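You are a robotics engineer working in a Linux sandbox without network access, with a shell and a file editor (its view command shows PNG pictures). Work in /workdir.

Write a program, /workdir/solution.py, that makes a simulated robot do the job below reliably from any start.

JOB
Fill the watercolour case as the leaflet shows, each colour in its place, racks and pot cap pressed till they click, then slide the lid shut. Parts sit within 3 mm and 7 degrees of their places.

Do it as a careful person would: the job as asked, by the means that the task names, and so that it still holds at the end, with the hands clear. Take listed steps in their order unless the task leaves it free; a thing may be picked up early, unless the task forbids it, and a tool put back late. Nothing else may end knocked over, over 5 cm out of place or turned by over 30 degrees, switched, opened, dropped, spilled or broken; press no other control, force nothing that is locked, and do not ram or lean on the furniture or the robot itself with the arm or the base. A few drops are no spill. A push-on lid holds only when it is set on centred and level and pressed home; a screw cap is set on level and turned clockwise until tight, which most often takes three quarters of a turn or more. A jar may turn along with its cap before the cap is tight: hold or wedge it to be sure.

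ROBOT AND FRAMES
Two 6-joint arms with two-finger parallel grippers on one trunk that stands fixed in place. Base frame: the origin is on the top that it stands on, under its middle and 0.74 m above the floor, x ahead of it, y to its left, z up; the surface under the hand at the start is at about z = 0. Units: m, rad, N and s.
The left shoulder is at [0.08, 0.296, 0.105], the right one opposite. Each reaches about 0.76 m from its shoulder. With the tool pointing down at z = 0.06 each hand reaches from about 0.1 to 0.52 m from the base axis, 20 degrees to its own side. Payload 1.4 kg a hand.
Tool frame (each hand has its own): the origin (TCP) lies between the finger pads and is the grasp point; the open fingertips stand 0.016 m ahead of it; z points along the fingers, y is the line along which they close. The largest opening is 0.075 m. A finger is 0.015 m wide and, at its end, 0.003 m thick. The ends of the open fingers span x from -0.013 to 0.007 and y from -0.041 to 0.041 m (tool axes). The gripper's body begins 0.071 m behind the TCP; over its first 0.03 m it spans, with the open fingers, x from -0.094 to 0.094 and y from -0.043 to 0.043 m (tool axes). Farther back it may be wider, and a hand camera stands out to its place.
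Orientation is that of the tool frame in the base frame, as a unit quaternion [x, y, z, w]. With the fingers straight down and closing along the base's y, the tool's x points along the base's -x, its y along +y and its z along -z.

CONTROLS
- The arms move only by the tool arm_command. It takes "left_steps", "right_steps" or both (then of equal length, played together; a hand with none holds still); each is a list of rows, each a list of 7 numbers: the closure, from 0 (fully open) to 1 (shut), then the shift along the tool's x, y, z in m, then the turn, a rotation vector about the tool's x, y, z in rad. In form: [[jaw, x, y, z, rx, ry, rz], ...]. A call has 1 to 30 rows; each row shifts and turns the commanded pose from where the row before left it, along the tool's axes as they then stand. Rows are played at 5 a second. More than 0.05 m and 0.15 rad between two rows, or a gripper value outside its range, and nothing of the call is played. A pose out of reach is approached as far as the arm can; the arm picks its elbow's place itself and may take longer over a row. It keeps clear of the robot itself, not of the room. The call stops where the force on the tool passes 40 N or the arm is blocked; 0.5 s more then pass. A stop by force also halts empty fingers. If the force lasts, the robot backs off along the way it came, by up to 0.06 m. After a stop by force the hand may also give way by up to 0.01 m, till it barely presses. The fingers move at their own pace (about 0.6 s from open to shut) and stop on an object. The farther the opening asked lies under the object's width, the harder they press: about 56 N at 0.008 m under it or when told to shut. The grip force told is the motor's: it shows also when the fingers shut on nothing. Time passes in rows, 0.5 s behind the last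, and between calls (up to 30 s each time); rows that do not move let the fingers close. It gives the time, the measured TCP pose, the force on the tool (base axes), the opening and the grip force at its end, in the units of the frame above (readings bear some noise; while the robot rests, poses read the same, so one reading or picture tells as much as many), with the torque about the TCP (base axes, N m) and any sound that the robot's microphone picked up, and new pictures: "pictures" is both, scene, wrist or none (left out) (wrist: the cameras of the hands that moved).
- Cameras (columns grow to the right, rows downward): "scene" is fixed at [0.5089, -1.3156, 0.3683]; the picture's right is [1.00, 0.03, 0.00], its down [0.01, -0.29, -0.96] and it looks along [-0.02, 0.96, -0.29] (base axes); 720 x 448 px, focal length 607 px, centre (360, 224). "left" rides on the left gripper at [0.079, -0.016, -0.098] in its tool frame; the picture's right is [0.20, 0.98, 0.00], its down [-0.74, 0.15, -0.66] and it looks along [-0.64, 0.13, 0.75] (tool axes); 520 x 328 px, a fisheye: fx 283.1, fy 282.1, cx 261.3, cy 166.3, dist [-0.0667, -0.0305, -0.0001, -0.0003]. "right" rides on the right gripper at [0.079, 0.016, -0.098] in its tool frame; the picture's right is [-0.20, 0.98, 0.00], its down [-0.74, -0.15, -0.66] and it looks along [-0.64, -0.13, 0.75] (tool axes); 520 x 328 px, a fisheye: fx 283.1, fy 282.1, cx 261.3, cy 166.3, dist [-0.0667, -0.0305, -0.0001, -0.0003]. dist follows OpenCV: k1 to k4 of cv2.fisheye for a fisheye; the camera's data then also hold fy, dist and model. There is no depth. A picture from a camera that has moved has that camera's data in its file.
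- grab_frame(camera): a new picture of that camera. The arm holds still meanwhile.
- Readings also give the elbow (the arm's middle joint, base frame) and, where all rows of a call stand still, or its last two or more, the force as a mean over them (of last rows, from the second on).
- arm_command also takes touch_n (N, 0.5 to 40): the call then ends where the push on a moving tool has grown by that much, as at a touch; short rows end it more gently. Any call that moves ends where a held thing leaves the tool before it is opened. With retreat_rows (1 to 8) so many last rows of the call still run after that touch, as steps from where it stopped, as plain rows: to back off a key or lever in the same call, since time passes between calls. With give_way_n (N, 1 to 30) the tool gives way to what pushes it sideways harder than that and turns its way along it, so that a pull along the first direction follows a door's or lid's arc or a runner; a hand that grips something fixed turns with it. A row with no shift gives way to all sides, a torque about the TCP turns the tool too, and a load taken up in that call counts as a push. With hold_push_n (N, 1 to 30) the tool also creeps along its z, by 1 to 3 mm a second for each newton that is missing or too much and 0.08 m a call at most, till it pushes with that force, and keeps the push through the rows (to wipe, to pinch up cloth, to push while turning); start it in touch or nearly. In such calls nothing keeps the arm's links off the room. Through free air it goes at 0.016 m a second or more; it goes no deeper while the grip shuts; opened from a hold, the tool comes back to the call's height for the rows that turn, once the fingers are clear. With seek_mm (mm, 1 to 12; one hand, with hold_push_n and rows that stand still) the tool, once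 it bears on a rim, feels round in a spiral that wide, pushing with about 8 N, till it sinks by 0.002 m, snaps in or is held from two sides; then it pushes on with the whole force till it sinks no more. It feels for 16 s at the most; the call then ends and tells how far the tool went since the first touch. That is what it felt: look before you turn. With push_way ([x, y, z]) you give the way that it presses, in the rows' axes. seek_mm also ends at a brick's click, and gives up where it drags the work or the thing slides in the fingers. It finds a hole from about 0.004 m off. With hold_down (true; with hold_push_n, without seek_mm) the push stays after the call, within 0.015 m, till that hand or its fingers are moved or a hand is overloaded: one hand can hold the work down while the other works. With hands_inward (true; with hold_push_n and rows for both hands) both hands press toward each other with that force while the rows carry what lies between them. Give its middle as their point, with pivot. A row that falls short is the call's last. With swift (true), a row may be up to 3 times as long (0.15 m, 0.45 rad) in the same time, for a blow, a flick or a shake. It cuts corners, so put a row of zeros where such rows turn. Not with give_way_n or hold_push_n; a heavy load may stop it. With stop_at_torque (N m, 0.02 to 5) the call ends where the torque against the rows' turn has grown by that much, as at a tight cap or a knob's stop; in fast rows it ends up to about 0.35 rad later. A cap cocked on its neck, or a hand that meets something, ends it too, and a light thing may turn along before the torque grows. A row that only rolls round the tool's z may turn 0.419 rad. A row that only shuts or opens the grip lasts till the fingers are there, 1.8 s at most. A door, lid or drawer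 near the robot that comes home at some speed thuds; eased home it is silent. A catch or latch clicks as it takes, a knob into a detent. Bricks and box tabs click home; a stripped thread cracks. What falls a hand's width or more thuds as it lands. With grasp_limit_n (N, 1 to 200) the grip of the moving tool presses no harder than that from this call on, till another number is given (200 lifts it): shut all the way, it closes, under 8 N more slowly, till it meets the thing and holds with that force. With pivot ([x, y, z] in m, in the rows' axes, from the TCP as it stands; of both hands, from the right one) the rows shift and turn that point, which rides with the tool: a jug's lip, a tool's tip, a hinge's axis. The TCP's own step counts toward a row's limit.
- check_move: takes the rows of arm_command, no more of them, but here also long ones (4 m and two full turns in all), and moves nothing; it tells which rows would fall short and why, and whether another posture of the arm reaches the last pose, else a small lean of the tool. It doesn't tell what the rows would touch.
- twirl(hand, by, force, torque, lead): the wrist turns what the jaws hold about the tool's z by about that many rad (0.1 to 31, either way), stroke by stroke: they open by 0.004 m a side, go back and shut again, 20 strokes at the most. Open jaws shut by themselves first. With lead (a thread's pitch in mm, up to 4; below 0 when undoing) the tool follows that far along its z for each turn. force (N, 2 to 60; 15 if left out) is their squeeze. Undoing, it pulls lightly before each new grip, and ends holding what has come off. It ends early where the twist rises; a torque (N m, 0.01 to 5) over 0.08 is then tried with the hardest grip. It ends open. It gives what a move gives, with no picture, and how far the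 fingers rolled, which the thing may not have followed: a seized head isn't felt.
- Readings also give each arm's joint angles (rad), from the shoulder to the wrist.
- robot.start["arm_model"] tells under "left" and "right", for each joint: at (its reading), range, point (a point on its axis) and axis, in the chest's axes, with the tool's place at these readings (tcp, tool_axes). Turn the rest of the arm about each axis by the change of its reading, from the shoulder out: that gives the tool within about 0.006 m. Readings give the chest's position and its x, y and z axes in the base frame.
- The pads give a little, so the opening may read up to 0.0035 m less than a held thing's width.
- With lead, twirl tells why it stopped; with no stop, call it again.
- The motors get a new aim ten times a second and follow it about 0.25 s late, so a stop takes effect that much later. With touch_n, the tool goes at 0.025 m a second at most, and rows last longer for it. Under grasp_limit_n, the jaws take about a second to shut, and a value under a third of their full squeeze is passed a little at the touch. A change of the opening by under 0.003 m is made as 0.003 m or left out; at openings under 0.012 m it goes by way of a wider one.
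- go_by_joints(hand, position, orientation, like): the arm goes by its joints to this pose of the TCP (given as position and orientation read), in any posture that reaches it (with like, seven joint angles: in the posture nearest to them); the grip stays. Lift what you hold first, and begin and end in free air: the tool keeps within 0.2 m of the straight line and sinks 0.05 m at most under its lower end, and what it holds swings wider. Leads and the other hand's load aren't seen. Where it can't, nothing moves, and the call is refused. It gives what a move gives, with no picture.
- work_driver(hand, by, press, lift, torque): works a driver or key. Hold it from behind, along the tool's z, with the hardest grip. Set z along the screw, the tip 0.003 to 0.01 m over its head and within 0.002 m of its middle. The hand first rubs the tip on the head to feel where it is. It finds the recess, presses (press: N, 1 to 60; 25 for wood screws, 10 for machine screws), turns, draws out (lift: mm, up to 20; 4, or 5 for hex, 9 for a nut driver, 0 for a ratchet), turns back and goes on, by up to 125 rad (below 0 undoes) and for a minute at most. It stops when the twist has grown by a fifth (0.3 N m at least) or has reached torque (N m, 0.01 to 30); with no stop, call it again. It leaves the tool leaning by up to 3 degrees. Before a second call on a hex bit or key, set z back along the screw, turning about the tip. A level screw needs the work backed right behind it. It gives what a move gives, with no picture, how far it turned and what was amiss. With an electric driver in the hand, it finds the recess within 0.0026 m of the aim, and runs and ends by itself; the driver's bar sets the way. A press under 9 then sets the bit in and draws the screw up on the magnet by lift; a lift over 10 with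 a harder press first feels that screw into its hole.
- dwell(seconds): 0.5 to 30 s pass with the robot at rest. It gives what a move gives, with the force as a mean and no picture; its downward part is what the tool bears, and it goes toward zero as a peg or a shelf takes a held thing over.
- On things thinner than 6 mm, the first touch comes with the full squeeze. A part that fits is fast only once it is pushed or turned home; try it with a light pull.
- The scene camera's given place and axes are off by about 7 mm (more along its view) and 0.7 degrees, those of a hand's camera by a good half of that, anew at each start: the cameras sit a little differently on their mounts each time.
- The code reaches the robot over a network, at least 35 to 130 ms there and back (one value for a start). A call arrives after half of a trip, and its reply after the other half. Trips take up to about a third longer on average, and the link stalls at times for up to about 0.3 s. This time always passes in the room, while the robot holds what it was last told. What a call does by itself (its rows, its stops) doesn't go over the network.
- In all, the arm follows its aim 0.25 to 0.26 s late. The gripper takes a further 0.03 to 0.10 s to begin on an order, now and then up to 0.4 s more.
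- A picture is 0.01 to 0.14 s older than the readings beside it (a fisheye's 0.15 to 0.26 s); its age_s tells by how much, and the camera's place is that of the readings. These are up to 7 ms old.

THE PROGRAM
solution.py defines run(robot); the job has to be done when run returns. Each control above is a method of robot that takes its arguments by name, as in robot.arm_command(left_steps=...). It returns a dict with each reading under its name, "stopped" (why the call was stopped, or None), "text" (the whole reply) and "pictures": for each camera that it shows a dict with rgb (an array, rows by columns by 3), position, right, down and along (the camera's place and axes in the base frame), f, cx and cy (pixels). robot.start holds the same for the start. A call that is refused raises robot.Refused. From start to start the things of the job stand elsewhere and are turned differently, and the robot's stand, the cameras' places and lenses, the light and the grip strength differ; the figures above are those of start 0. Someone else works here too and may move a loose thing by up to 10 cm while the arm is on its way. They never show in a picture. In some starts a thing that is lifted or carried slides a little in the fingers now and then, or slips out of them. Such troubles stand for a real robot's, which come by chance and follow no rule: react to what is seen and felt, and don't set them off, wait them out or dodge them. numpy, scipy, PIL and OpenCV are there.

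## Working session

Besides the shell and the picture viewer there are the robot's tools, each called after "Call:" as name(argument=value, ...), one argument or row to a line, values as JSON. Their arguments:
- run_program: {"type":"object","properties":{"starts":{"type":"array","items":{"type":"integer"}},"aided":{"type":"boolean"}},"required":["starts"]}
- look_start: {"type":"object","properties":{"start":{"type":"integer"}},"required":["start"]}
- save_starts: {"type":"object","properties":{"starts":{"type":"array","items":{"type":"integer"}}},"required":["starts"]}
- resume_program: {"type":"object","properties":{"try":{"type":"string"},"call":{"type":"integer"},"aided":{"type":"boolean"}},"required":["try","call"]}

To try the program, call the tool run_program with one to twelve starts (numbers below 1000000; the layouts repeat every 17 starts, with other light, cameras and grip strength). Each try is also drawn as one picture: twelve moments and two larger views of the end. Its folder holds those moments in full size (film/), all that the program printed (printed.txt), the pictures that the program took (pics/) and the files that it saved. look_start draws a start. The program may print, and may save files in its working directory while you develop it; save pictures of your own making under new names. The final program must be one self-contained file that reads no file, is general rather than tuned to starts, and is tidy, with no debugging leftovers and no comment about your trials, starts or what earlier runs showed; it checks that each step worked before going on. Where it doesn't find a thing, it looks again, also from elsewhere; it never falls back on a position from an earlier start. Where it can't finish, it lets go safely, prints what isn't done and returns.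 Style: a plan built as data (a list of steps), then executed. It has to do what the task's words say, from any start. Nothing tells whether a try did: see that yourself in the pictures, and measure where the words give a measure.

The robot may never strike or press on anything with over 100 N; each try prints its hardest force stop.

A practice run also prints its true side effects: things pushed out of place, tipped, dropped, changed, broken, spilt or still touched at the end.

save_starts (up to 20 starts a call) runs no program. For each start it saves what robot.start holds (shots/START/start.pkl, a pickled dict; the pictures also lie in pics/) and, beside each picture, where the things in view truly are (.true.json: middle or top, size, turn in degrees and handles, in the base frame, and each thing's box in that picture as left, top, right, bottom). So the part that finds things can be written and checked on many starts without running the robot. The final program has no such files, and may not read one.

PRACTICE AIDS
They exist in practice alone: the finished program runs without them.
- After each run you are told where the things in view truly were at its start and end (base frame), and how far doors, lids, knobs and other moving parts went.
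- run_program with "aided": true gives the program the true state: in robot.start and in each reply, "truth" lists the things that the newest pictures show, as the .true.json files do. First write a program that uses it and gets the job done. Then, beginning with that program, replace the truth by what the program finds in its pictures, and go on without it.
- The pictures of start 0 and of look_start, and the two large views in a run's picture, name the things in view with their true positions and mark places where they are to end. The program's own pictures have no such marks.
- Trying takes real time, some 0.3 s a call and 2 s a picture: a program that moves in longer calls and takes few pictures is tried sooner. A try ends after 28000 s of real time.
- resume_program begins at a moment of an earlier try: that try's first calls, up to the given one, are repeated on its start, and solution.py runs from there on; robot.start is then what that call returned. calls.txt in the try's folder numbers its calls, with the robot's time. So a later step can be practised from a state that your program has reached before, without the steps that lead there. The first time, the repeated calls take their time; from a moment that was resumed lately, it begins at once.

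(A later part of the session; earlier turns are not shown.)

View /workdir/pics/a.png

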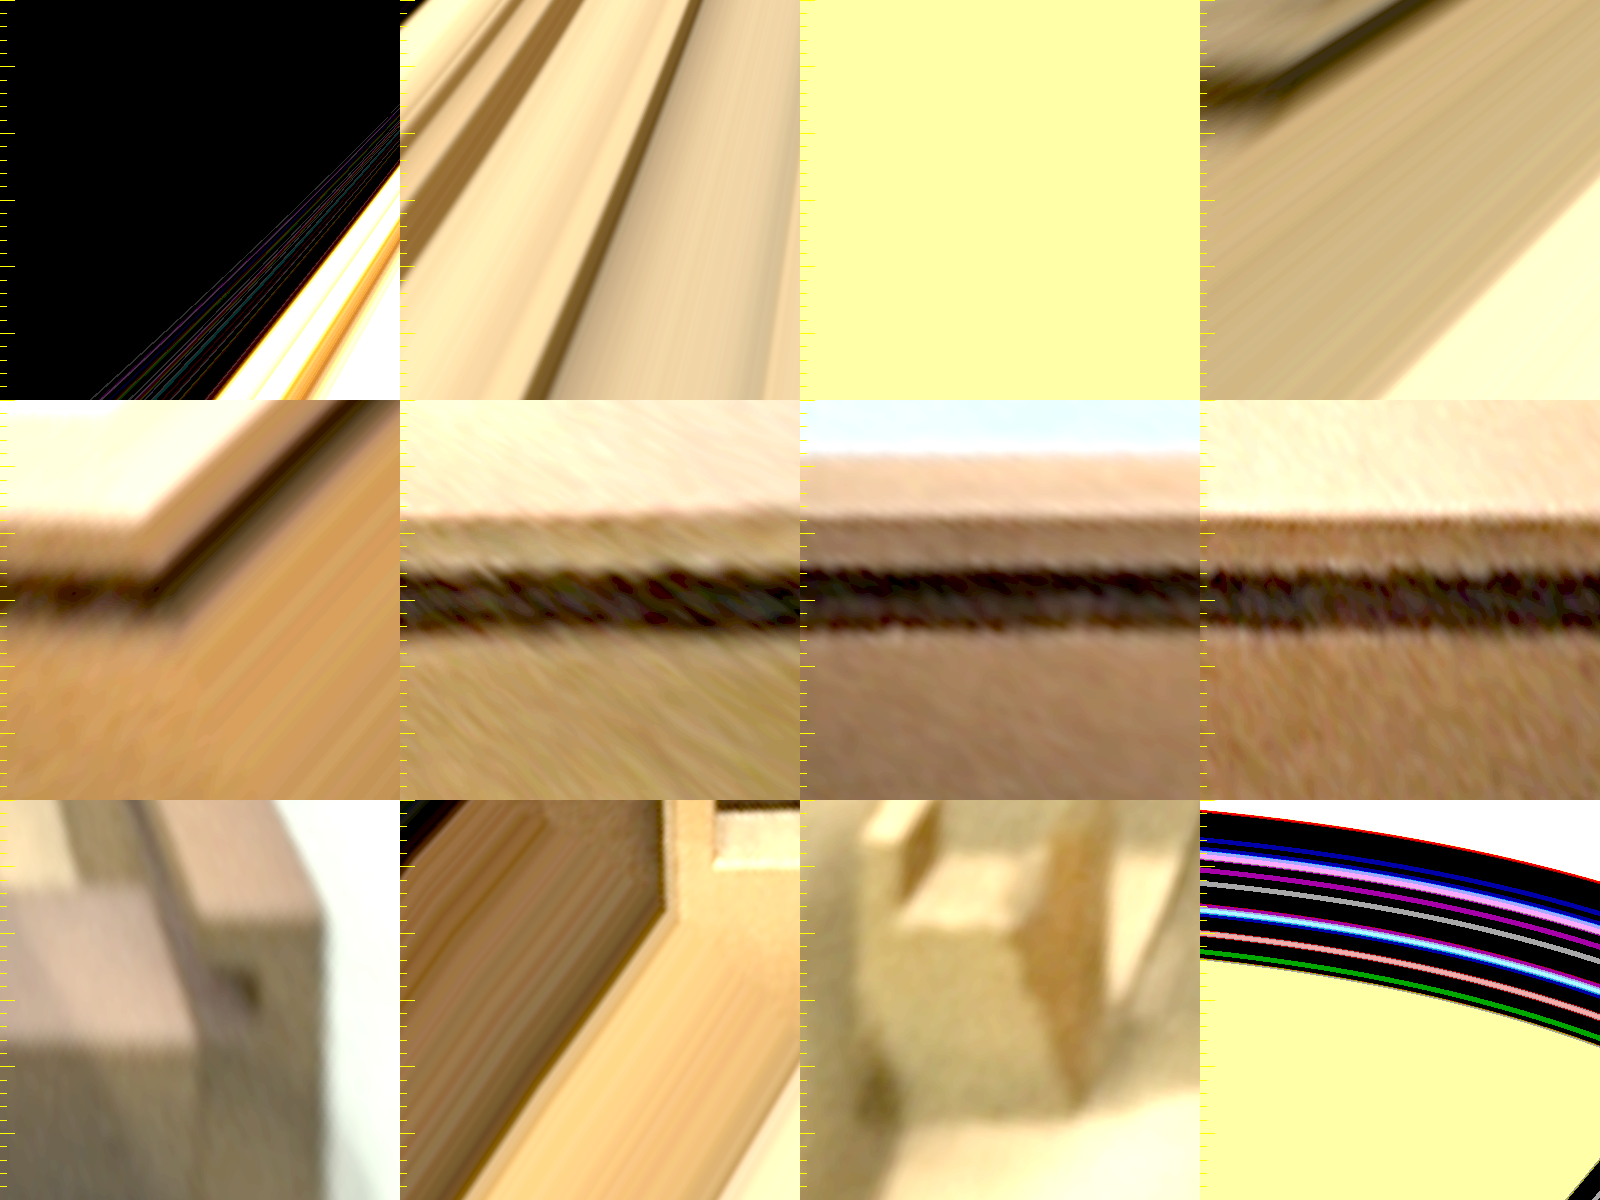

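```bash
cd /workdir
python3 - <<'E'
s=open('src/b_vision.py').read()
s=s.replace('''             ((a, -y, SILL), (a, y, SILL)), ((a, y, top), (-x, y, top)), ((-x, y, top), (-x, -y, top)),
             ((-x, -y, top), (a, -y, top)), ((x, -y, SILL), (x, y, SILL))]''','''             ((a, -y, SILL), (a, y, SILL)), ((x, -y, SILL), (x, y, SILL))]''')
s=s.replace('''CASE_EDGES = case_edges()
''','''CASE_EDGES = case_edges()
CASE_MOUTH = loop(rectangle(INNER_LENGTH, INNER_WIDTH, CASE_HEIGHT)[::-1], ANY)
CASE_MOUTH = CASE_MOUTH[CASE_MOUTH[:, 0] < MM * (INNER_LENGTH - 0.1)]
''')
s=s.replace('''    wire = np.vstack([CASE_EDGES] + seats)
''','''    mouth = CASE_MOUTH.copy()
    inside = facing(mouth, eye)     # there the groove's lower edge shows better than the rim
    mouth[inside, 2], mouth[inside, 6] = MM * GROOVE[0], BRIGHT
    wire = np.vstack([CASE_EDGES, mouth] + seats)
''')
s=s.replace('''POT_SEAT, WELL_SEATS =''','''GROOVE = (42.7, 47.2)
POT_SEAT, WELL_SEATS =''')
open('src/b_vision.py','w').write(s)
s=open('src/g_room.py').read()
s=s.replace('(x + 3, 7.5, 31)','(x + 3, 7.5, 34)')
s=s.replace('''        def clear(vias):
            path''','''        def paced(vias):
            path''').replace('''                return False
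            gaps = self''','''                return None
            gaps = self''').replace('''            return np.all(gaps >= np.minimum(np.min(needed, 0), HEADROOM))
''','''            if np.any(gaps < np.minimum(np.min(needed, 0), HEADROOM)):
                return None
            poses = forward(arm.root, q)
            steps = between(poses[:-1], poses[1:])
            lengths = np.max([norm(steps[:, :3]), 0.3 * norm(steps[:, 3:]), 0.3 * np.abs(np.diff(q, axis=0)).max(1)], 0)
            rows = np.r_[0, np.cumsum(lengths / np.clip(0.8 * gaps[1:], 0.01, 0.037))]
            return np.transpose([np.interp(np.linspace(0, rows[-1], int(rows[-1]) + 2)[1:], rows, angles) for angles in q.T])
''').replace('''            if clear(vias):
                return [*vias, goal]''','''            if (path := paced(vias)) is not None:
                return path''').replace('''"""Angles that lead to goal with headroom, which is less only near the two ends."""''','''"""Angles that lead to goal with headroom, which is less only near the ends; short steps where it is small."""''')
open('src/g_room.py','w').write(s)
s=open('src/k_worker.py').read()
s=s.replace('''        found = fit(view, case_wire, room.case.T, (0.004, 0.004, 0.003, 0.015, 0.015, 0.03), (14, 8, 5, 3, 2), blocked=blocked)
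''','''        found = fit(view, case_wire, room.case.T, (0.005, 0.005, 0.001, 0.002, 0.002, 0.03), (20, 12, 7), blocked=blocked)
        found = fit(view, case_wire, room.case.T, (0.005, 0.005, 0.003, 0.01, 0.01, 0.03), (5, 3, 2), blocked=blocked, start=found.T)
''')
open('src/k_worker.py','w').write(s)
E
./build.sh dev.py x4.py; cat > t28.py <<'E'
from dl import *
V,_=views_of(sys.argv[1])
for c,v in V.items():
    e=v.e
    if norm((v.tool[:3,3]-e['case'][:3,3])[:2])>.14: continue
    hulls=[apply(T,KN[k].corners) for k,T,_ in e['parts']]+([apply(v.tool@e['hold'],KN[e['held']].corners)] if e['held'] else [])
    b=v.blocked|v.cover(hulls);out=[]
    for d in ((0,0,0),(.004,0,0),(0,.004,0),(-.003,-.003,.02)):
        T=e['case']@flat(*d)
        g=fit(v,case_wire,T,(0.005,0.005,0.001,0.002,0.002,0.03),(20,12,7),blocked=b)
        out.append(fit(v,case_wire,T,(0.005,0.005,0.003,0.01,0.01,0.03),(5,3,2),blocked=b,start=g.T))
    print(c,[round(g.score,2) for g in out],mm(between(e['case'],out[0].T)),[round(norm(between(out[0].T,g.T)[:3])*1000,1) for g in out[1:]])
E
python3 t28.py 014 | sed 's/np.float64//g'
```

```text
63 [0.66, 0.65, 0.66, 0.54] [-2.2 1.4 -0.1 | 0.2 0.3 -0.0] [(0.0), (0.0), (11.6)]
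66 [0.66, 0.66, 0.66, 0.66] [0.2 0.2 0.8 | 0.4 0.2 0.0] [(0.0), (0.0), (0.0)]
69 [0.65, 0.65, 0.65, 0.65] [0.2 -0.3 1.0 | 0.1 0.2 -0.1] [(0.0), (0.0), (0.0)]
85 [0.62, 0.62, 0.62, 0.62] [0.3 -0.2 0.8 | 0.2 0.4 0.1] [(0.0), (0.0), (0.0)]
88 [0.51, 0.51, 0.51, 0.51] [-0.1 0.7 -1.8 | 1.4 1.8 0.9] [(0.0), (0.0), (0.0)]
90 [0.62, 0.62, 0.4, 0.51] [2.4 -2.1 1.2 | -0.1 0.1 -0.3] [(0.0), (5.1), (7.3)]
93 [0.57, 0.43, 0.57, 0.57] [-2.1 1.4 -0.2 | 0.1 0.4 0.1] [(7.6), (0.0), (0.0)]
95 [0.63, 0.63, 0.63, 0.53] [1.9 -1.4 1.3 | -0.3 0.1 -0.2] [(0.0), (0.0), (7.5)]
98 [0.56, 0.56, 0.56, 0.56] [-1.4 2.2 -0.1 | 0.1 0.5 0.5] [(0.0), (0.0), (0.0)]
100 [0.61, 0.61, 0.61, 0.62] [1.6 -1.7 1.2 | -0.1 0.0 -0.4] [(0.0), (0.0), (0.0)]
103 [0.56, 0.56, 0.56, 0.33] [-0.9 1.9 -0.0 | 0.0 0.5 0.5] [(0.0), (0.0), (11.5)]
105 [0.59, 0.59, 0.59, 0.59] [1.4 -2.0 1.2 | -0.2 0.1 -0.4] [(0.0), (0.0), (0.0)]
```

```bash
cd /workdir && sed -i 's/MM \* GROOVE\[0\], BRIGHT/MM * GROOVE[0], DARK/' src/b_vision.py && ./build.sh dev.py x4.py; python3 t28.py 014 | sed 's/np.float64//g'
```

```text
63 [0.9, 0.9, 0.9, 0.63] [-2.2 1.3 -0.1 | 0.2 0.4 -0.0] [(0.0), (0.0), (15.9)]
66 [0.93, 0.93, 0.93, 0.93] [0.1 -0.2 0.7 | 0.5 0.5 -0.0] [(0.0), (0.0), (0.0)]
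69 [0.87, 0.87, 0.87, 0.87] [0.2 -0.4 1.0 | 0.1 0.3 -0.1] [(0.0), (0.0), (0.0)]
85 [0.79, 0.79, 0.79, 0.79] [0.2 -0.1 1.0 | -0.0 0.3 0.2] [(0.0), (0.0), (0.0)]
88 [0.8, 0.8, 0.8, 0.8] [-0.2 1.0 -0.3 | 0.1 0.5 0.3] [(0.0), (0.0), (0.0)]
90 [0.81, 0.81, 0.49, 0.69] [2.3 -2.0 1.3 | -0.3 0.0 -0.3] [(0.0), (7.1), (7.4)]
93 [0.81, 0.66, 0.81, 0.81] [-2.1 1.4 -0.1 | 0.1 0.4 0.1] [(7.8), (0.0), (0.0)]
95 [0.85, 0.85, 0.47, 0.75] [1.9 -1.4 1.3 | -0.3 0.1 -0.1] [(0.0), (6.3), (7.7)]
98 [0.78, 0.79, 0.78, 0.78] [-1.4 2.3 -0.1 | 0.1 0.4 0.5] [(0.0), (0.0), (0.0)]
100 [0.81, 0.81, 0.5, 0.81] [1.6 -1.7 1.2 | -0.1 0.0 -0.3] [(0.0), (7.0), (0.0)]
103 [0.78, 0.78, 0.77, 0.78] [-1.1 1.9 -0.0 | -0.0 0.4 0.4] [(0.0), (0.0), (0.0)]
105 [0.81, 0.81, 0.48, 0.81] [1.4 -2.0 1.2 | -0.2 0.1 -0.3] [(0.0), (7.1), (0.0)]
```

```bash
cd /workdir && python3 - <<'E'
s=open('src/c_scene.py').read()
s=s.replace('''def quad_marks(''','''def sweep(view, wire_of, T, reach, turn, size):
    """Of the level shifts up to reach and the turns up to turn degrees of a thing this size, the one on most edges."""
    wire = wire_of(apply(inv(T), view.eye), T[2, :3])
    wire = wire[::1 + len(wire) // 200]
    ahead, behind_it = (view.project(apply(T, wire[:, :3] + way * wire[:, 3:6])) for way in (1e-4, -1e-4))
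    across = 2 * unit(ahead - behind_it)[:, ::-1] * (1, -1)
    sign, base = (wire[:, 6] == BRIGHT) * 1.0 - (wire[:, 6] == DARK), pose(T[:3, 3])

    def contrast(poses):
        pixels = view.project(apply(poses @ inv(base) @ T, wire[:, :3]))
        rise = sample(view.tone, pixels + across) - sample(view.tone, pixels - across)
        rise = np.where(sign, sign * rise.mean(-1), norm(rise) / np.sqrt(3)).clip(0)
        return np.where(view.sees(pixels), rise / (rise + 0.6), 0.2).sum(-1)

    best, _ = best_place(contrast, base, around(reach, 0.0012), around(reach, 0.0012), around(turn, 0.0015 / size / DEG))
    return best @ inv(base) @ T


def quad_marks(''')
s=s.replace('''    return np.linspace(-reach, reach, 2 * round(reach / step) + 1)''','''    return np.linspace(-reach, reach, 2 * int(np.ceil(reach / step - 1e-6)) + 1)''')
open('src/c_scene.py','w').write(s)
s=open('src/k_worker.py').read()
a=s.index('        blocked = view.blocked | view.cover([apply(part.T');b=s.index('        note("case score')
s=s[:a]+'''        view = view.without([apply(part.T, part.kind.corners) for part in room.parts])
        T = sweep(view, case_wire, room.case.T, 0.01, 3, 0.1)
        found = fit(view, case_wire, T, (0.003, 0.003, 0.003, 0.01, 0.01, 0.02), (6, 4, 2.5))
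'''+s[b:]
a=s.index('    def spot(self, part');b=s.index('        note("spot"')
s=s[:a]+'''    def spot(self, part, view, reach=0.01):
        """Fit a part that should lie at rest in a picture."""
        kind = part.kind
        view = view.without([apply(other.T, other.kind.corners) for other in self.room.parts
                             if other is not part and other.seat is not None and other.kind is PAN_KIND])
        size = kind.half.max()
        T = sweep(view, kind.wire, part.T, reach, 0 if kind.round and part.T[2, 2] > 0.9 else reach / 3 / size / DEG, size)
        seen = examine(kind, T, [view], (0.003, 0.003, 0.0015, 0.02, 0.02, 0.05), (6, 4, 2.5))
'''+s[b:]
s=s.replace('self.spot(part, self.room.look(arm), (6, 4, 2.5))','self.spot(part, self.room.look(arm), 0.004)').replace('self.spot(part, view, (6, 4, 2.5))','self.spot(part, view, 0.004)')
s=s.replace('''        hide(views, [apply(room.case.T, MM * box_corners(*upright(CASE_LENGTH, CASE_WIDTH, CASE_HEIGHT))),
                     apply(room.leaflet, MM * leaflet_corners())])
        find_parts(room, views, points)''','''        hulls = [apply(room.case.T, MM * box_corners(*upright(CASE_LENGTH, CASE_WIDTH, CASE_HEIGHT))),
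                 apply(room.leaflet, MM * leaflet_corners())]
        find_parts(room, [view.without(hulls) for view in views], points)''')
open('src/k_worker.py','w').write(s)
s=open('src/b_vision.py').read()
s=s.replace('''    def cover_balls(''','''    def without(self, hulls):
        """The same view with these convex bodies in the way."""
        view = copy(self)
        view._tone, view.blocked = self.tone, self.blocked | self.cover(hulls, 1)
        return view

    def cover_balls(''')
open('src/b_vision.py','w').write(s)
s=open('src/i_find.py').read()
a=s.index('def hide(');b=s.index('def find_parts')
s=s[:a]+s[b:]
open('src/i_find.py','w').write(s)
s=open('src/a_geometry.py').read()
s=s.replace('from dataclasses','from copy import copy\nfrom dataclasses')
open('src/a_geometry.py','w').write(s)
s=open('t18.py').read()
s=s.replace("hide(views,[apply(room.case.T,MM*box_corners(*upright(CASE_LENGTH,CASE_WIDTH,CASE_HEIGHT))),apply(room.leaflet,MM*leaflet_corners())])","views=[v.without([apply(room.case.T,MM*box_corners(*upright(CASE_LENGTH,CASE_WIDTH,CASE_HEIGHT))),apply(room.leaflet,MM*leaflet_corners())]) for v in views]")
open('t18.py','w').write(s)
E
cat > t28.py <<'E'
from dl import *
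V,_=views_of(sys.argv[1]);t=time.time()
for c,v in V.items():
    e=v.e
    if norm((v.tool[:3,3]-e['case'][:3,3])[:2])>.14: continue
    hulls=[apply(T,KN[k].corners) for k,T,_ in e['parts']]+([apply(v.tool@e['hold'],KN[e['held']].corners)] if e['held'] else [])
    v=v.without(hulls);out=[]
    for d in ((0,0,0),(.006,0,0),(0,.006,0),(-.005,-.005,.03)):
        T=sweep(v,case_wire,e['case']@flat(*d),.01,3,.1)
        out.append(fit(v,case_wire,T,(0.003,0.003,0.003,0.01,0.01,0.02),(6,4,2.5)))
    print(c,[round(g.score,2) for g in out],mm(between(e['case'],out[0].T)),[round(norm(between(out[0].T,g.T)[:3])*1000,1) for g in out[1:]])
print(time.time()-t)
E
sed -i "s/^RESUME = None/RESUME = ('014', 's1')/; s/    w.survey(); w.use(w.hands\[0\])/    if not RESUME: w.survey(); w.use(w.hands[0])/; s/    for k, step in enumerate(PLAN):/    for k, step in list(enumerate(PLAN))[int(RESUME[1][1:]) if RESUME else 0:]:/" x4.py; ./build.sh dev.py x4.py; python3 t28.py 014 | sed 's/np.float64//g'
```

```text
63 [0.91, 0.91, 0.91, 0.91] [-2.3 1.3 -0.1 | 0.2 0.4 -0.0] [(0.0), (0.0), (0.0)]
66 [0.94, 0.94, 0.94, 0.94] [0.1 -0.1 0.7 | 0.4 0.5 -0.0] [(0.0), (0.0), (0.0)]
69 [0.88, 0.88, 0.88, 0.88] [0.2 -0.4 1.0 | 0.1 0.2 -0.1] [(0.0), (0.0), (0.0)]
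85 [0.82, 0.82, 0.82, 0.82] [0.2 -0.1 1.0 | 0.0 0.3 0.2] [(0.0), (0.0), (0.0)]
88 [0.82, 0.82, 0.82, 0.82] [-0.2 1.0 -0.3 | 0.1 0.5 0.3] [(0.0), (0.0), (0.0)]
90 [0.83, 0.83, 0.83, 0.83] [2.3 -2.0 1.3 | -0.2 0.0 -0.3] [(0.0), (0.0), (0.0)]
93 [0.82, 0.82, 0.82, 0.82] [-2.1 1.4 -0.1 | 0.1 0.4 0.0] [(0.0), (0.0), (0.0)]
95 [0.86, 0.86, 0.87, 0.87] [1.9 -1.4 1.4 | -0.4 0.0 -0.1] [(0.0), (0.0), (0.0)]
98 [0.8, 0.8, 0.81, 0.81] [-1.4 2.3 -0.1 | 0.1 0.4 0.5] [(0.0), (0.0), (0.0)]
100 [0.83, 0.83, 0.83, 0.83] [1.6 -1.7 1.2 | 0.0 0.1 -0.3] [(0.0), (0.0), (0.0)]
103 [0.8, 0.8, 0.8, 0.8] [-1.1 1.9 -0.0 | -0.0 0.4 0.4] [(0.0), (0.0), (0.0)]
105 [0.83, 0.83, 0.83, 0.83] [1.4 -1.9 1.3 | -0.2 0.1 -0.4] [(0.0), (0.0), (0.0)]
4.710482597351074
```

```bash
cd /workdir && cat > x6.py <<'E'
RESUME = ('014', 's1')
def experiment(w):
    global QUIET
    room = w.room; step = PLAN[1]
    part = [p for p in room.parts if p.kind is RACK_KIND and p.seat is None][0]
    move = first_move(room, w.hands, part, room.case.T @ step.T); arm = move.arm
    QUIET = True
    w.take(part, move)
    equal = inv(room.case.T @ step.T) @ move.end
    view = w.go(arm, hover(move.end @ inv(arm.hold)))
    w.spot_held(arm, view); case = w.spot_case(view); checkpoint(w, 'h')
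    for k in (0, 3):
        way = entries(step)[k]; hold = arm.hold
        for T in way:
            arm.glide(case @ T @ equal @ inv(hold), pace=.008, still=2)
            view = room.look(arm); w.spot_held(arm, view); c = w.spot_case(view)
            QUIET = False
            note('want', between(step.T, T), 'got', between(step.T, inv(c) @ part.T @ inv(equal)), arm.force, 'slip', between(hold, arm.hold)[4] / DEG)
            QUIET = True
        arm.glide(hover(arm.tool), still=2)
        view = room.look(arm); w.spot_held(arm, view); case = w.spot_case(view)
E
./build.sh dev.py x6.py
```

```text
(no output)
```

Call:
resume_program(
  try="014_start9",
  call=75,
)

```text
start 9: the program ran to its end; ended at 173 s after 36 calls; force stops 0; side effects: paints rack0 is still touched; picture: runs/016_start9/film.png
truly, at the start (base frame, m): watercolour case middle [0.352, 0.247, 0.026], turned 31.0 degrees; paint pan middle [0.197, 0.564, 0.012], turned -104.0 degrees; paint pan middle [0.349, 0.553, 0.013], turned 13.0 degrees; paint pan middle [0.203, 0.408, 0.013], turned 91.0 degrees; paint pan middle [0.376, 0.617, 0.013], turned -70.0 degrees; paint pan middle [0.272, 0.468, 0.013], turned -49.0 degrees; paint pan middle [0.508, 0.417, 0.013], turned -50.0 degrees; paint pan middle [0.204, 0.655, 0.013], turned -19.0 degrees; paint pan middle [0.453, 0.657, 0.013], turned -177.0 degrees; paint pan middle [0.132, 0.432, 0.007], turned -85.0 degrees; paint pan middle [0.407, 0.492, 0.013], turned -74.0 degrees; mixing well middle [0.254, -0.013, 0.015], turned 78.0 degrees; mixing well middle [0.117, -0.051, 0.009], turned 151.0 degrees; rinsing pot middle [0.131, -0.177, 0.012], turned 52.0 degrees; travel brush middle [0.307, -0.071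, 0.018], turned -90.0 degrees; sliding lid middle [0.433, -0.031, 0.025], turned 89.0 degrees
truly, at the end (base frame, m): watercolour case middle [0.352, 0.247, 0.026], turned 31.0 degrees; paint pan middle [0.197, 0.564, 0.012], turned -104.0 degrees; paint pan middle [0.349, 0.553, 0.013], turned 13.0 degrees; paint pan middle [0.203, 0.408, 0.013], turned 91.0 degrees; paint pan middle [0.376, 0.617, 0.013], turned -70.0 degrees; paint pan middle [0.272, 0.468, 0.013], turned -49.0 degrees; paint pan middle [0.508, 0.417, 0.013], turned -50.0 degrees; paint pan middle [0.204, 0.655, 0.013], turned -19.0 degrees; paint pan middle [0.453, 0.657, 0.013], turned -177.0 degrees; paint pan middle [0.132, 0.432, 0.007], turned -85.0 degrees; paint pan middle [0.407, 0.492, 0.013], turned -74.0 degrees; mixing well middle [0.254, -0.013, 0.015], turned 78.0 degrees; mixing well middle [0.117, -0.051, 0.009], turned 151.0 degrees; rinsing pot middle [0.131, -0.177, 0.012], turned 52.0 degrees; travel brush middle [0.307, -0.071, 0.018], turned -90.0 degrees; sliding lid middle [0.433, -0.031, 0.025], turned 89.0 degrees
89 want [-3.5 -3.4 30.3 | -4.3 1.3 0.0] got [-4.1 -3.4 30.6 | -4.1 1.9 -0.6] [ 2.9 -1.7  0.1] slip 0.1593862851179057
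91 want [-2.1 -2.0 11.3 | -4.3 1.3 0.0] got [-4.4 -2.6 11.1 | -4.3 1.8 -0.5] [-0.2 -1.   0.8] slip -0.039833477280976554
93 want [-2.1 -2.0 1.8 | -4.3 1.3 0.0] got [-4.9 -1.7 3.1 | -4.2 1.7 -0.5] [-2.1 -0.7  4.8] slip -0.18848387992902765
95 want [4.3 4.3 0.8 | -4.3 1.3 0.0] got [-0.1 0.9 5.1 | -5.1 2.1 -0.7] [ 1.1 -3.2  4.3] slip -0.1340527824895682
97 want [4.2 4.2 -2.0 | 0.0 0.0 0.0] got [-0.0 -0.1 2.1 | -1.2 0.5 -0.6] [-3.8  0.8  2.4] slip -0.19232988100340767
101 want [-3.5 3.4 30.3 | 4.3 1.3 0.0] got [-4.1 3.7 28.9 | 4.2 1.7 0.2] [-2.2  1.1 -1.2] slip 0.0837301063611805
103 want [-2.1 2.0 11.3 | 4.3 1.3 0.0] got [-1.9 -0.0 11.5 | 4.0 1.8 0.3] [ 0.6 -0.2  1. ] slip 0.2080131304571164
105 want [-2.1 2.0 1.8 | 4.3 1.3 0.0] got [-2.4 1.2 4.8 | 4.1 1.6 -0.4] [-0.4 -0.3  5.1] slip 0.14863921438090502
107 want [4.3 -4.3 0.8 | 4.3 1.3 0.0] got [0.0 -0.3 5.4 | 4.8 2.0 -0.4] [-5.9  0.   2.6] slip 0.11477919324341543
109 want [4.2 -4.2 -2.0 | 0.0 0.0 0.0] got [-0.1 -0.1 1.8 | 0.5 1.0 -0.4] [ 1.2 -2.4  3.4] slip -0.001625202534451987
```

```bash
cd /workdir && python3 - <<'E'
s=open('src/k_worker.py').read()
s=s.replace('''        stations = ((-5, rim + 25, 1), (-3, rim + 6, 1), (-3, rim - 3.5, 1), (6, rim - 4.5, 1), (6, max(rim - 8, -2), 0))''',
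'''        stations = ((-5, rim + 25, 1), (-4.5, rim + 6, 1), (-4.5, rim - 4, 1), (5, rim - 5, 1), (5, rim - 7, 0))''')
s=s.replace('''            arm.glide(*way[2:], pace=0.006, still=2)
''','''            arm.glide(*way[2:], pace=0.006)
            arm.push(-3 * UP, pace=0.008, still=2)
''').replace("off[2] < MM * (step.rim - 0.5)","off[2] < MM * step.rim")
open('src/k_worker.py','w').write(s)
E
./build.sh dev.py x4.py
```

```text
(no output)
```

Call:
resume_program(
  try="014_start9",
  call=75,
)

```text
start 9: the program ran to its end; ended at 226 s after 55 calls; force stops 0; side effects: paints yellow is still touched; picture: runs/017_start9/film.png
truly, at the start (base frame, m): watercolour case middle [0.352, 0.247, 0.026], turned 31.0 degrees; paint pan middle [0.197, 0.564, 0.012], turned -104.0 degrees; paint pan middle [0.349, 0.553, 0.013], turned 13.0 degrees; paint pan middle [0.203, 0.408, 0.013], turned 91.0 degrees; paint pan middle [0.376, 0.617, 0.013], turned -70.0 degrees; paint pan middle [0.272, 0.468, 0.013], turned -49.0 degrees; paint pan middle [0.508, 0.417, 0.013], turned -50.0 degrees; paint pan middle [0.204, 0.655, 0.013], turned -19.0 degrees; paint pan middle [0.453, 0.657, 0.013], turned -177.0 degrees; paint pan middle [0.132, 0.432, 0.007], turned -85.0 degrees; paint pan middle [0.407, 0.492, 0.013], turned -74.0 degrees; mixing well middle [0.254, -0.013, 0.015], turned 78.0 degrees; mixing well middle [0.117, -0.051, 0.009], turned 151.0 degrees; rinsing pot middle [0.131, -0.177, 0.012], turned 52.0 degrees; travel brush middle [0.307, -0.071, 0.018], turned -90.0 degrees; sliding lid middle [0.433, -0.031, 0.025], turned 89.0 degrees
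truly, at the end (base frame, m): watercolour case middle [0.352, 0.247, 0.026], turned 31.0 degrees; paint pan middle [0.262, 0.229, 0.07], turned -150.0 degrees; paint pan middle [0.349, 0.553, 0.013], turned 13.0 degrees; paint pan middle [0.203, 0.408, 0.013], turned 91.0 degrees; paint pan middle [0.376, 0.617, 0.013], turned -70.0 degrees; paint pan middle [0.272, 0.468, 0.013], turned -49.0 degrees; paint pan middle [0.508, 0.417, 0.013], turned -50.0 degrees; paint pan middle [0.204, 0.655, 0.013], turned -19.0 degrees; paint pan middle [0.453, 0.657, 0.013], turned -177.0 degrees; paint pan middle [0.132, 0.432, 0.007], turned -85.0 degrees; paint pan middle [0.407, 0.492, 0.013], turned -74.0 degrees; mixing well middle [0.254, -0.013, 0.015], turned 78.0 degrees; mixing well middle [0.117, -0.051, 0.009], turned 151.0 degrees; rinsing pot middle [0.131, -0.177, 0.012], turned 52.0 degrees; travel brush middle [0.307, -0.071, 0.018], turned -90.0 degrees; sliding lid middle [0.433, -0.031, 0.025], turned 89.0 degrees
File "solution.py", line 1943, in run | experiment(w) | File "solution.py", line 1957, in experiment | w.install(step) | File "solution.py", line 1869, in install | self.insert(part, move, step) | File "solution.py", line 1830, in insert | raise Trouble(f"the {step.name} would not go in") | <run_path>.Trouble: the yellow pan would not go in |
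```

```bash
cd /workdir && ls && wc -l src/*.py && cat runs/017_start9/notes.txt
```

```text
bak
base.py
build.sh
cal.pkl
cal0.pkl
cal1.pkl
cal10.pkl
cal11.pkl
cal12.pkl
cal13.pkl
cal14.pkl
cal15.pkl
cal16.pkl
cal2.pkl
cal3.pkl
cal4.pkl
cal5.pkl
cal6.pkl
cal7.pkl
cal8.pkl
cal9.pkl
dbg.py
dbg2.py
dev.py
dl.py
ex6.py
fake.py
lib.py
lst.py
mp.py
o1
o2
old
pics
room0.pkl
room1.pkl
room10.pkl
room11.pkl
room12.pkl
room13.pkl
room14.pkl
room15.pkl
room16.pkl
room2.pkl
room3.pkl
room4.pkl
room5.pkl
room6.pkl
room7.pkl
room8.pkl
room9.pkl
runs
shots
solution.py
src
start0
survey.pkl
t10.py
t15.py
t18.py
t19.py
t20.py
t21.py
t22.py
t23.py
t24.py
t25.py
t26.py
t27.py
t28.py
t7.py
vw.py
x1.py
x2.py
x3.py
x4.py
x5.py
x6.py
  235 src/a_geometry.py
  426 src/b_vision.py
  127 src/c_scene.py
  161 src/d_arm.py
   92 src/e_calibration.py
  134 src/f_parts.py
  154 src/g_room.py
   91 src/h_survey.py
  105 src/i_find.py
  123 src/j_grasps.py
  223 src/k_worker.py
   13 src/l_plan.py
 1884 total
75 CHECKPOINT s1
75 == rack left True
77 spot rack None score 0.86 [1.8 -1.3 1.0 | 0.2 0.0 -0.2]
79 spot rack None score 0.77 [-2.1 1.0 0.0 | -0.0 0.3 0.3]
79 miss [-0.8 -1.6 -2.7 | 0.4 -0.5 0.1]
81 spot rack None score 0.73 [-0.0 0.0 -0.4 | -0.1 -0.1 -0.0]
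81 miss [-2.0 -1.2 -1.4 | -0.1 -0.6 0.1]
82 gap 35.8 35.2
85 held score 0.72 n 194 [-0.1 -0.0 -0.3 | 0.2 0.6 0.3]
85 case score 0.81 n 334 [0.5 -0.5 1.1 | 0.0 0.3 0.1]
85 ways [2.6, 2.5, 0.5, 0.7]
89 held score 0.76 n 196 [-0.2 0.2 0.1 | -0.2 -1.2 -0.0]
89 case score 0.79 n 288 [-0.3 -0.6 -0.1 | 0.0 0.4 -0.0]
89 OFF [-0.0 0.1 1.3 | -1.2 -0.5 -0.2] [0.4 0.5 5.9]
92 case score 0.81 n 365 [1.4 0.2 1.1 | 0.0 0.2 0.0]
92 spot rack None score 0.82 [-0.4 0.2 0.8 | -0.1 -0.2 -0.0]
92 SEATED [-0.2 0.4 0.8 | -0.2 -0.2 -0.0]
95 press 6 [-3.0 0.3 0.4 | 0.2 0.7 -0.2] [ 0.8 -0.6  8.7]
96 press 12 [-3.6 0.5 -0.6 | 0.3 0.9 -0.2] [ 0.2 -0.5 13.1]
97   >> heard: snap
97 press 17 [-3.7 0.3 -2.2 | 0.2 1.0 -0.2] [ 1.8 -1.6 19.1]
98 CHECKPOINT s2
98 == yellow pan left True
100 spot pan yellow score 0.64 [1.3 -2.9 3.0 | 0.7 -0.4 0.3]
102 spot pan yellow score 0.52 [-1.6 -0.1 1.2 | 3.5 0.3 2.2]
102 miss [0.2 0.8 0.3 | 0.6 4.2 0.7]
103 gap 29.4 26.8
106 held score 0.74 n 39 [-0.6 1.3 1.0 | -0.3 -5.1 0.6]
106 case score 0.89 n 275 [-1.5 -0.4 0.3 | -0.1 0.4 -0.2]
106 ways [4.7, 8.2, 6.7, 7.9]
110 held score 0.79 n 39 [2.4 -0.9 -2.3 | -0.5 2.8 -0.5]
110 case score 0.88 n 219 [-1.2 1.2 0.2 | 0.2 0.6 0.0]
110 OFF [-1.2 -2.3 8.0 | -1.0 2.2 0.4] [ 0.1 -1.1  5.9]
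112 held score 0.77 n 39 [-1.5 0.0 1.2 | -0.9 -2.5 -0.7]
112 case score 0.86 n 264 [-0.1 -1.2 1.4 | -0.2 0.7 0.1]
112 ways [3.9, 7.7, 7.3, 7.9]
116 held score 0.74 n 38 [-0.4 0.4 -0.0 | -0.2 -1.1 -0.1]
116 case score 0.66 n 222 [-6.2 -3.1 1.0 | 0.4 0.4 0.1]
116 OFF [5.1 2.4 6.6 | 1.0 1.0 0.3] [0.9 0.  5. ]
118 held score 0.81 n 38 [-0.8 -0.3 1.3 | -0.5 0.2 0.0]
118 case score 0.85 n 258 [5.9 3.0 1.2 | -0.1 0.8 -0.2]
118 ways [4.2, 8.0, 6.4, 7.9]
122 held score 0.72 n 39 [6.8 -0.4 -6.5 | 0.9 7.5 0.2]
122 case score 0.87 n 207 [0.3 1.1 0.3 | 0.1 0.6 0.0]
122 OFF [-8.5 0.7 12.1 | -1.5 7.3 -0.5] [ 1.6 -1.4  6.3]
124 held score 0.77 n 38 [-5.6 0.5 5.0 | -0.2 -7.2 -0.3]
124 case score 0.88 n 250 [-0.3 -1.0 1.1 | -0.2 0.8 0.0]
124 ways [3.6, 7.7, 7.2, 7.9]
128 held score 0.83 n 35 [-1.8 0.1 3.9 | 0.1 10.9 0.2]
128 case score 0.68 n 222 [-5.9 -3.4 0.8 | 0.4 0.5 -0.0]
128 OFF [5.2 2.2 2.6 | 1.2 12.8 -0.2] [-0.4  0.5  4.2]
```

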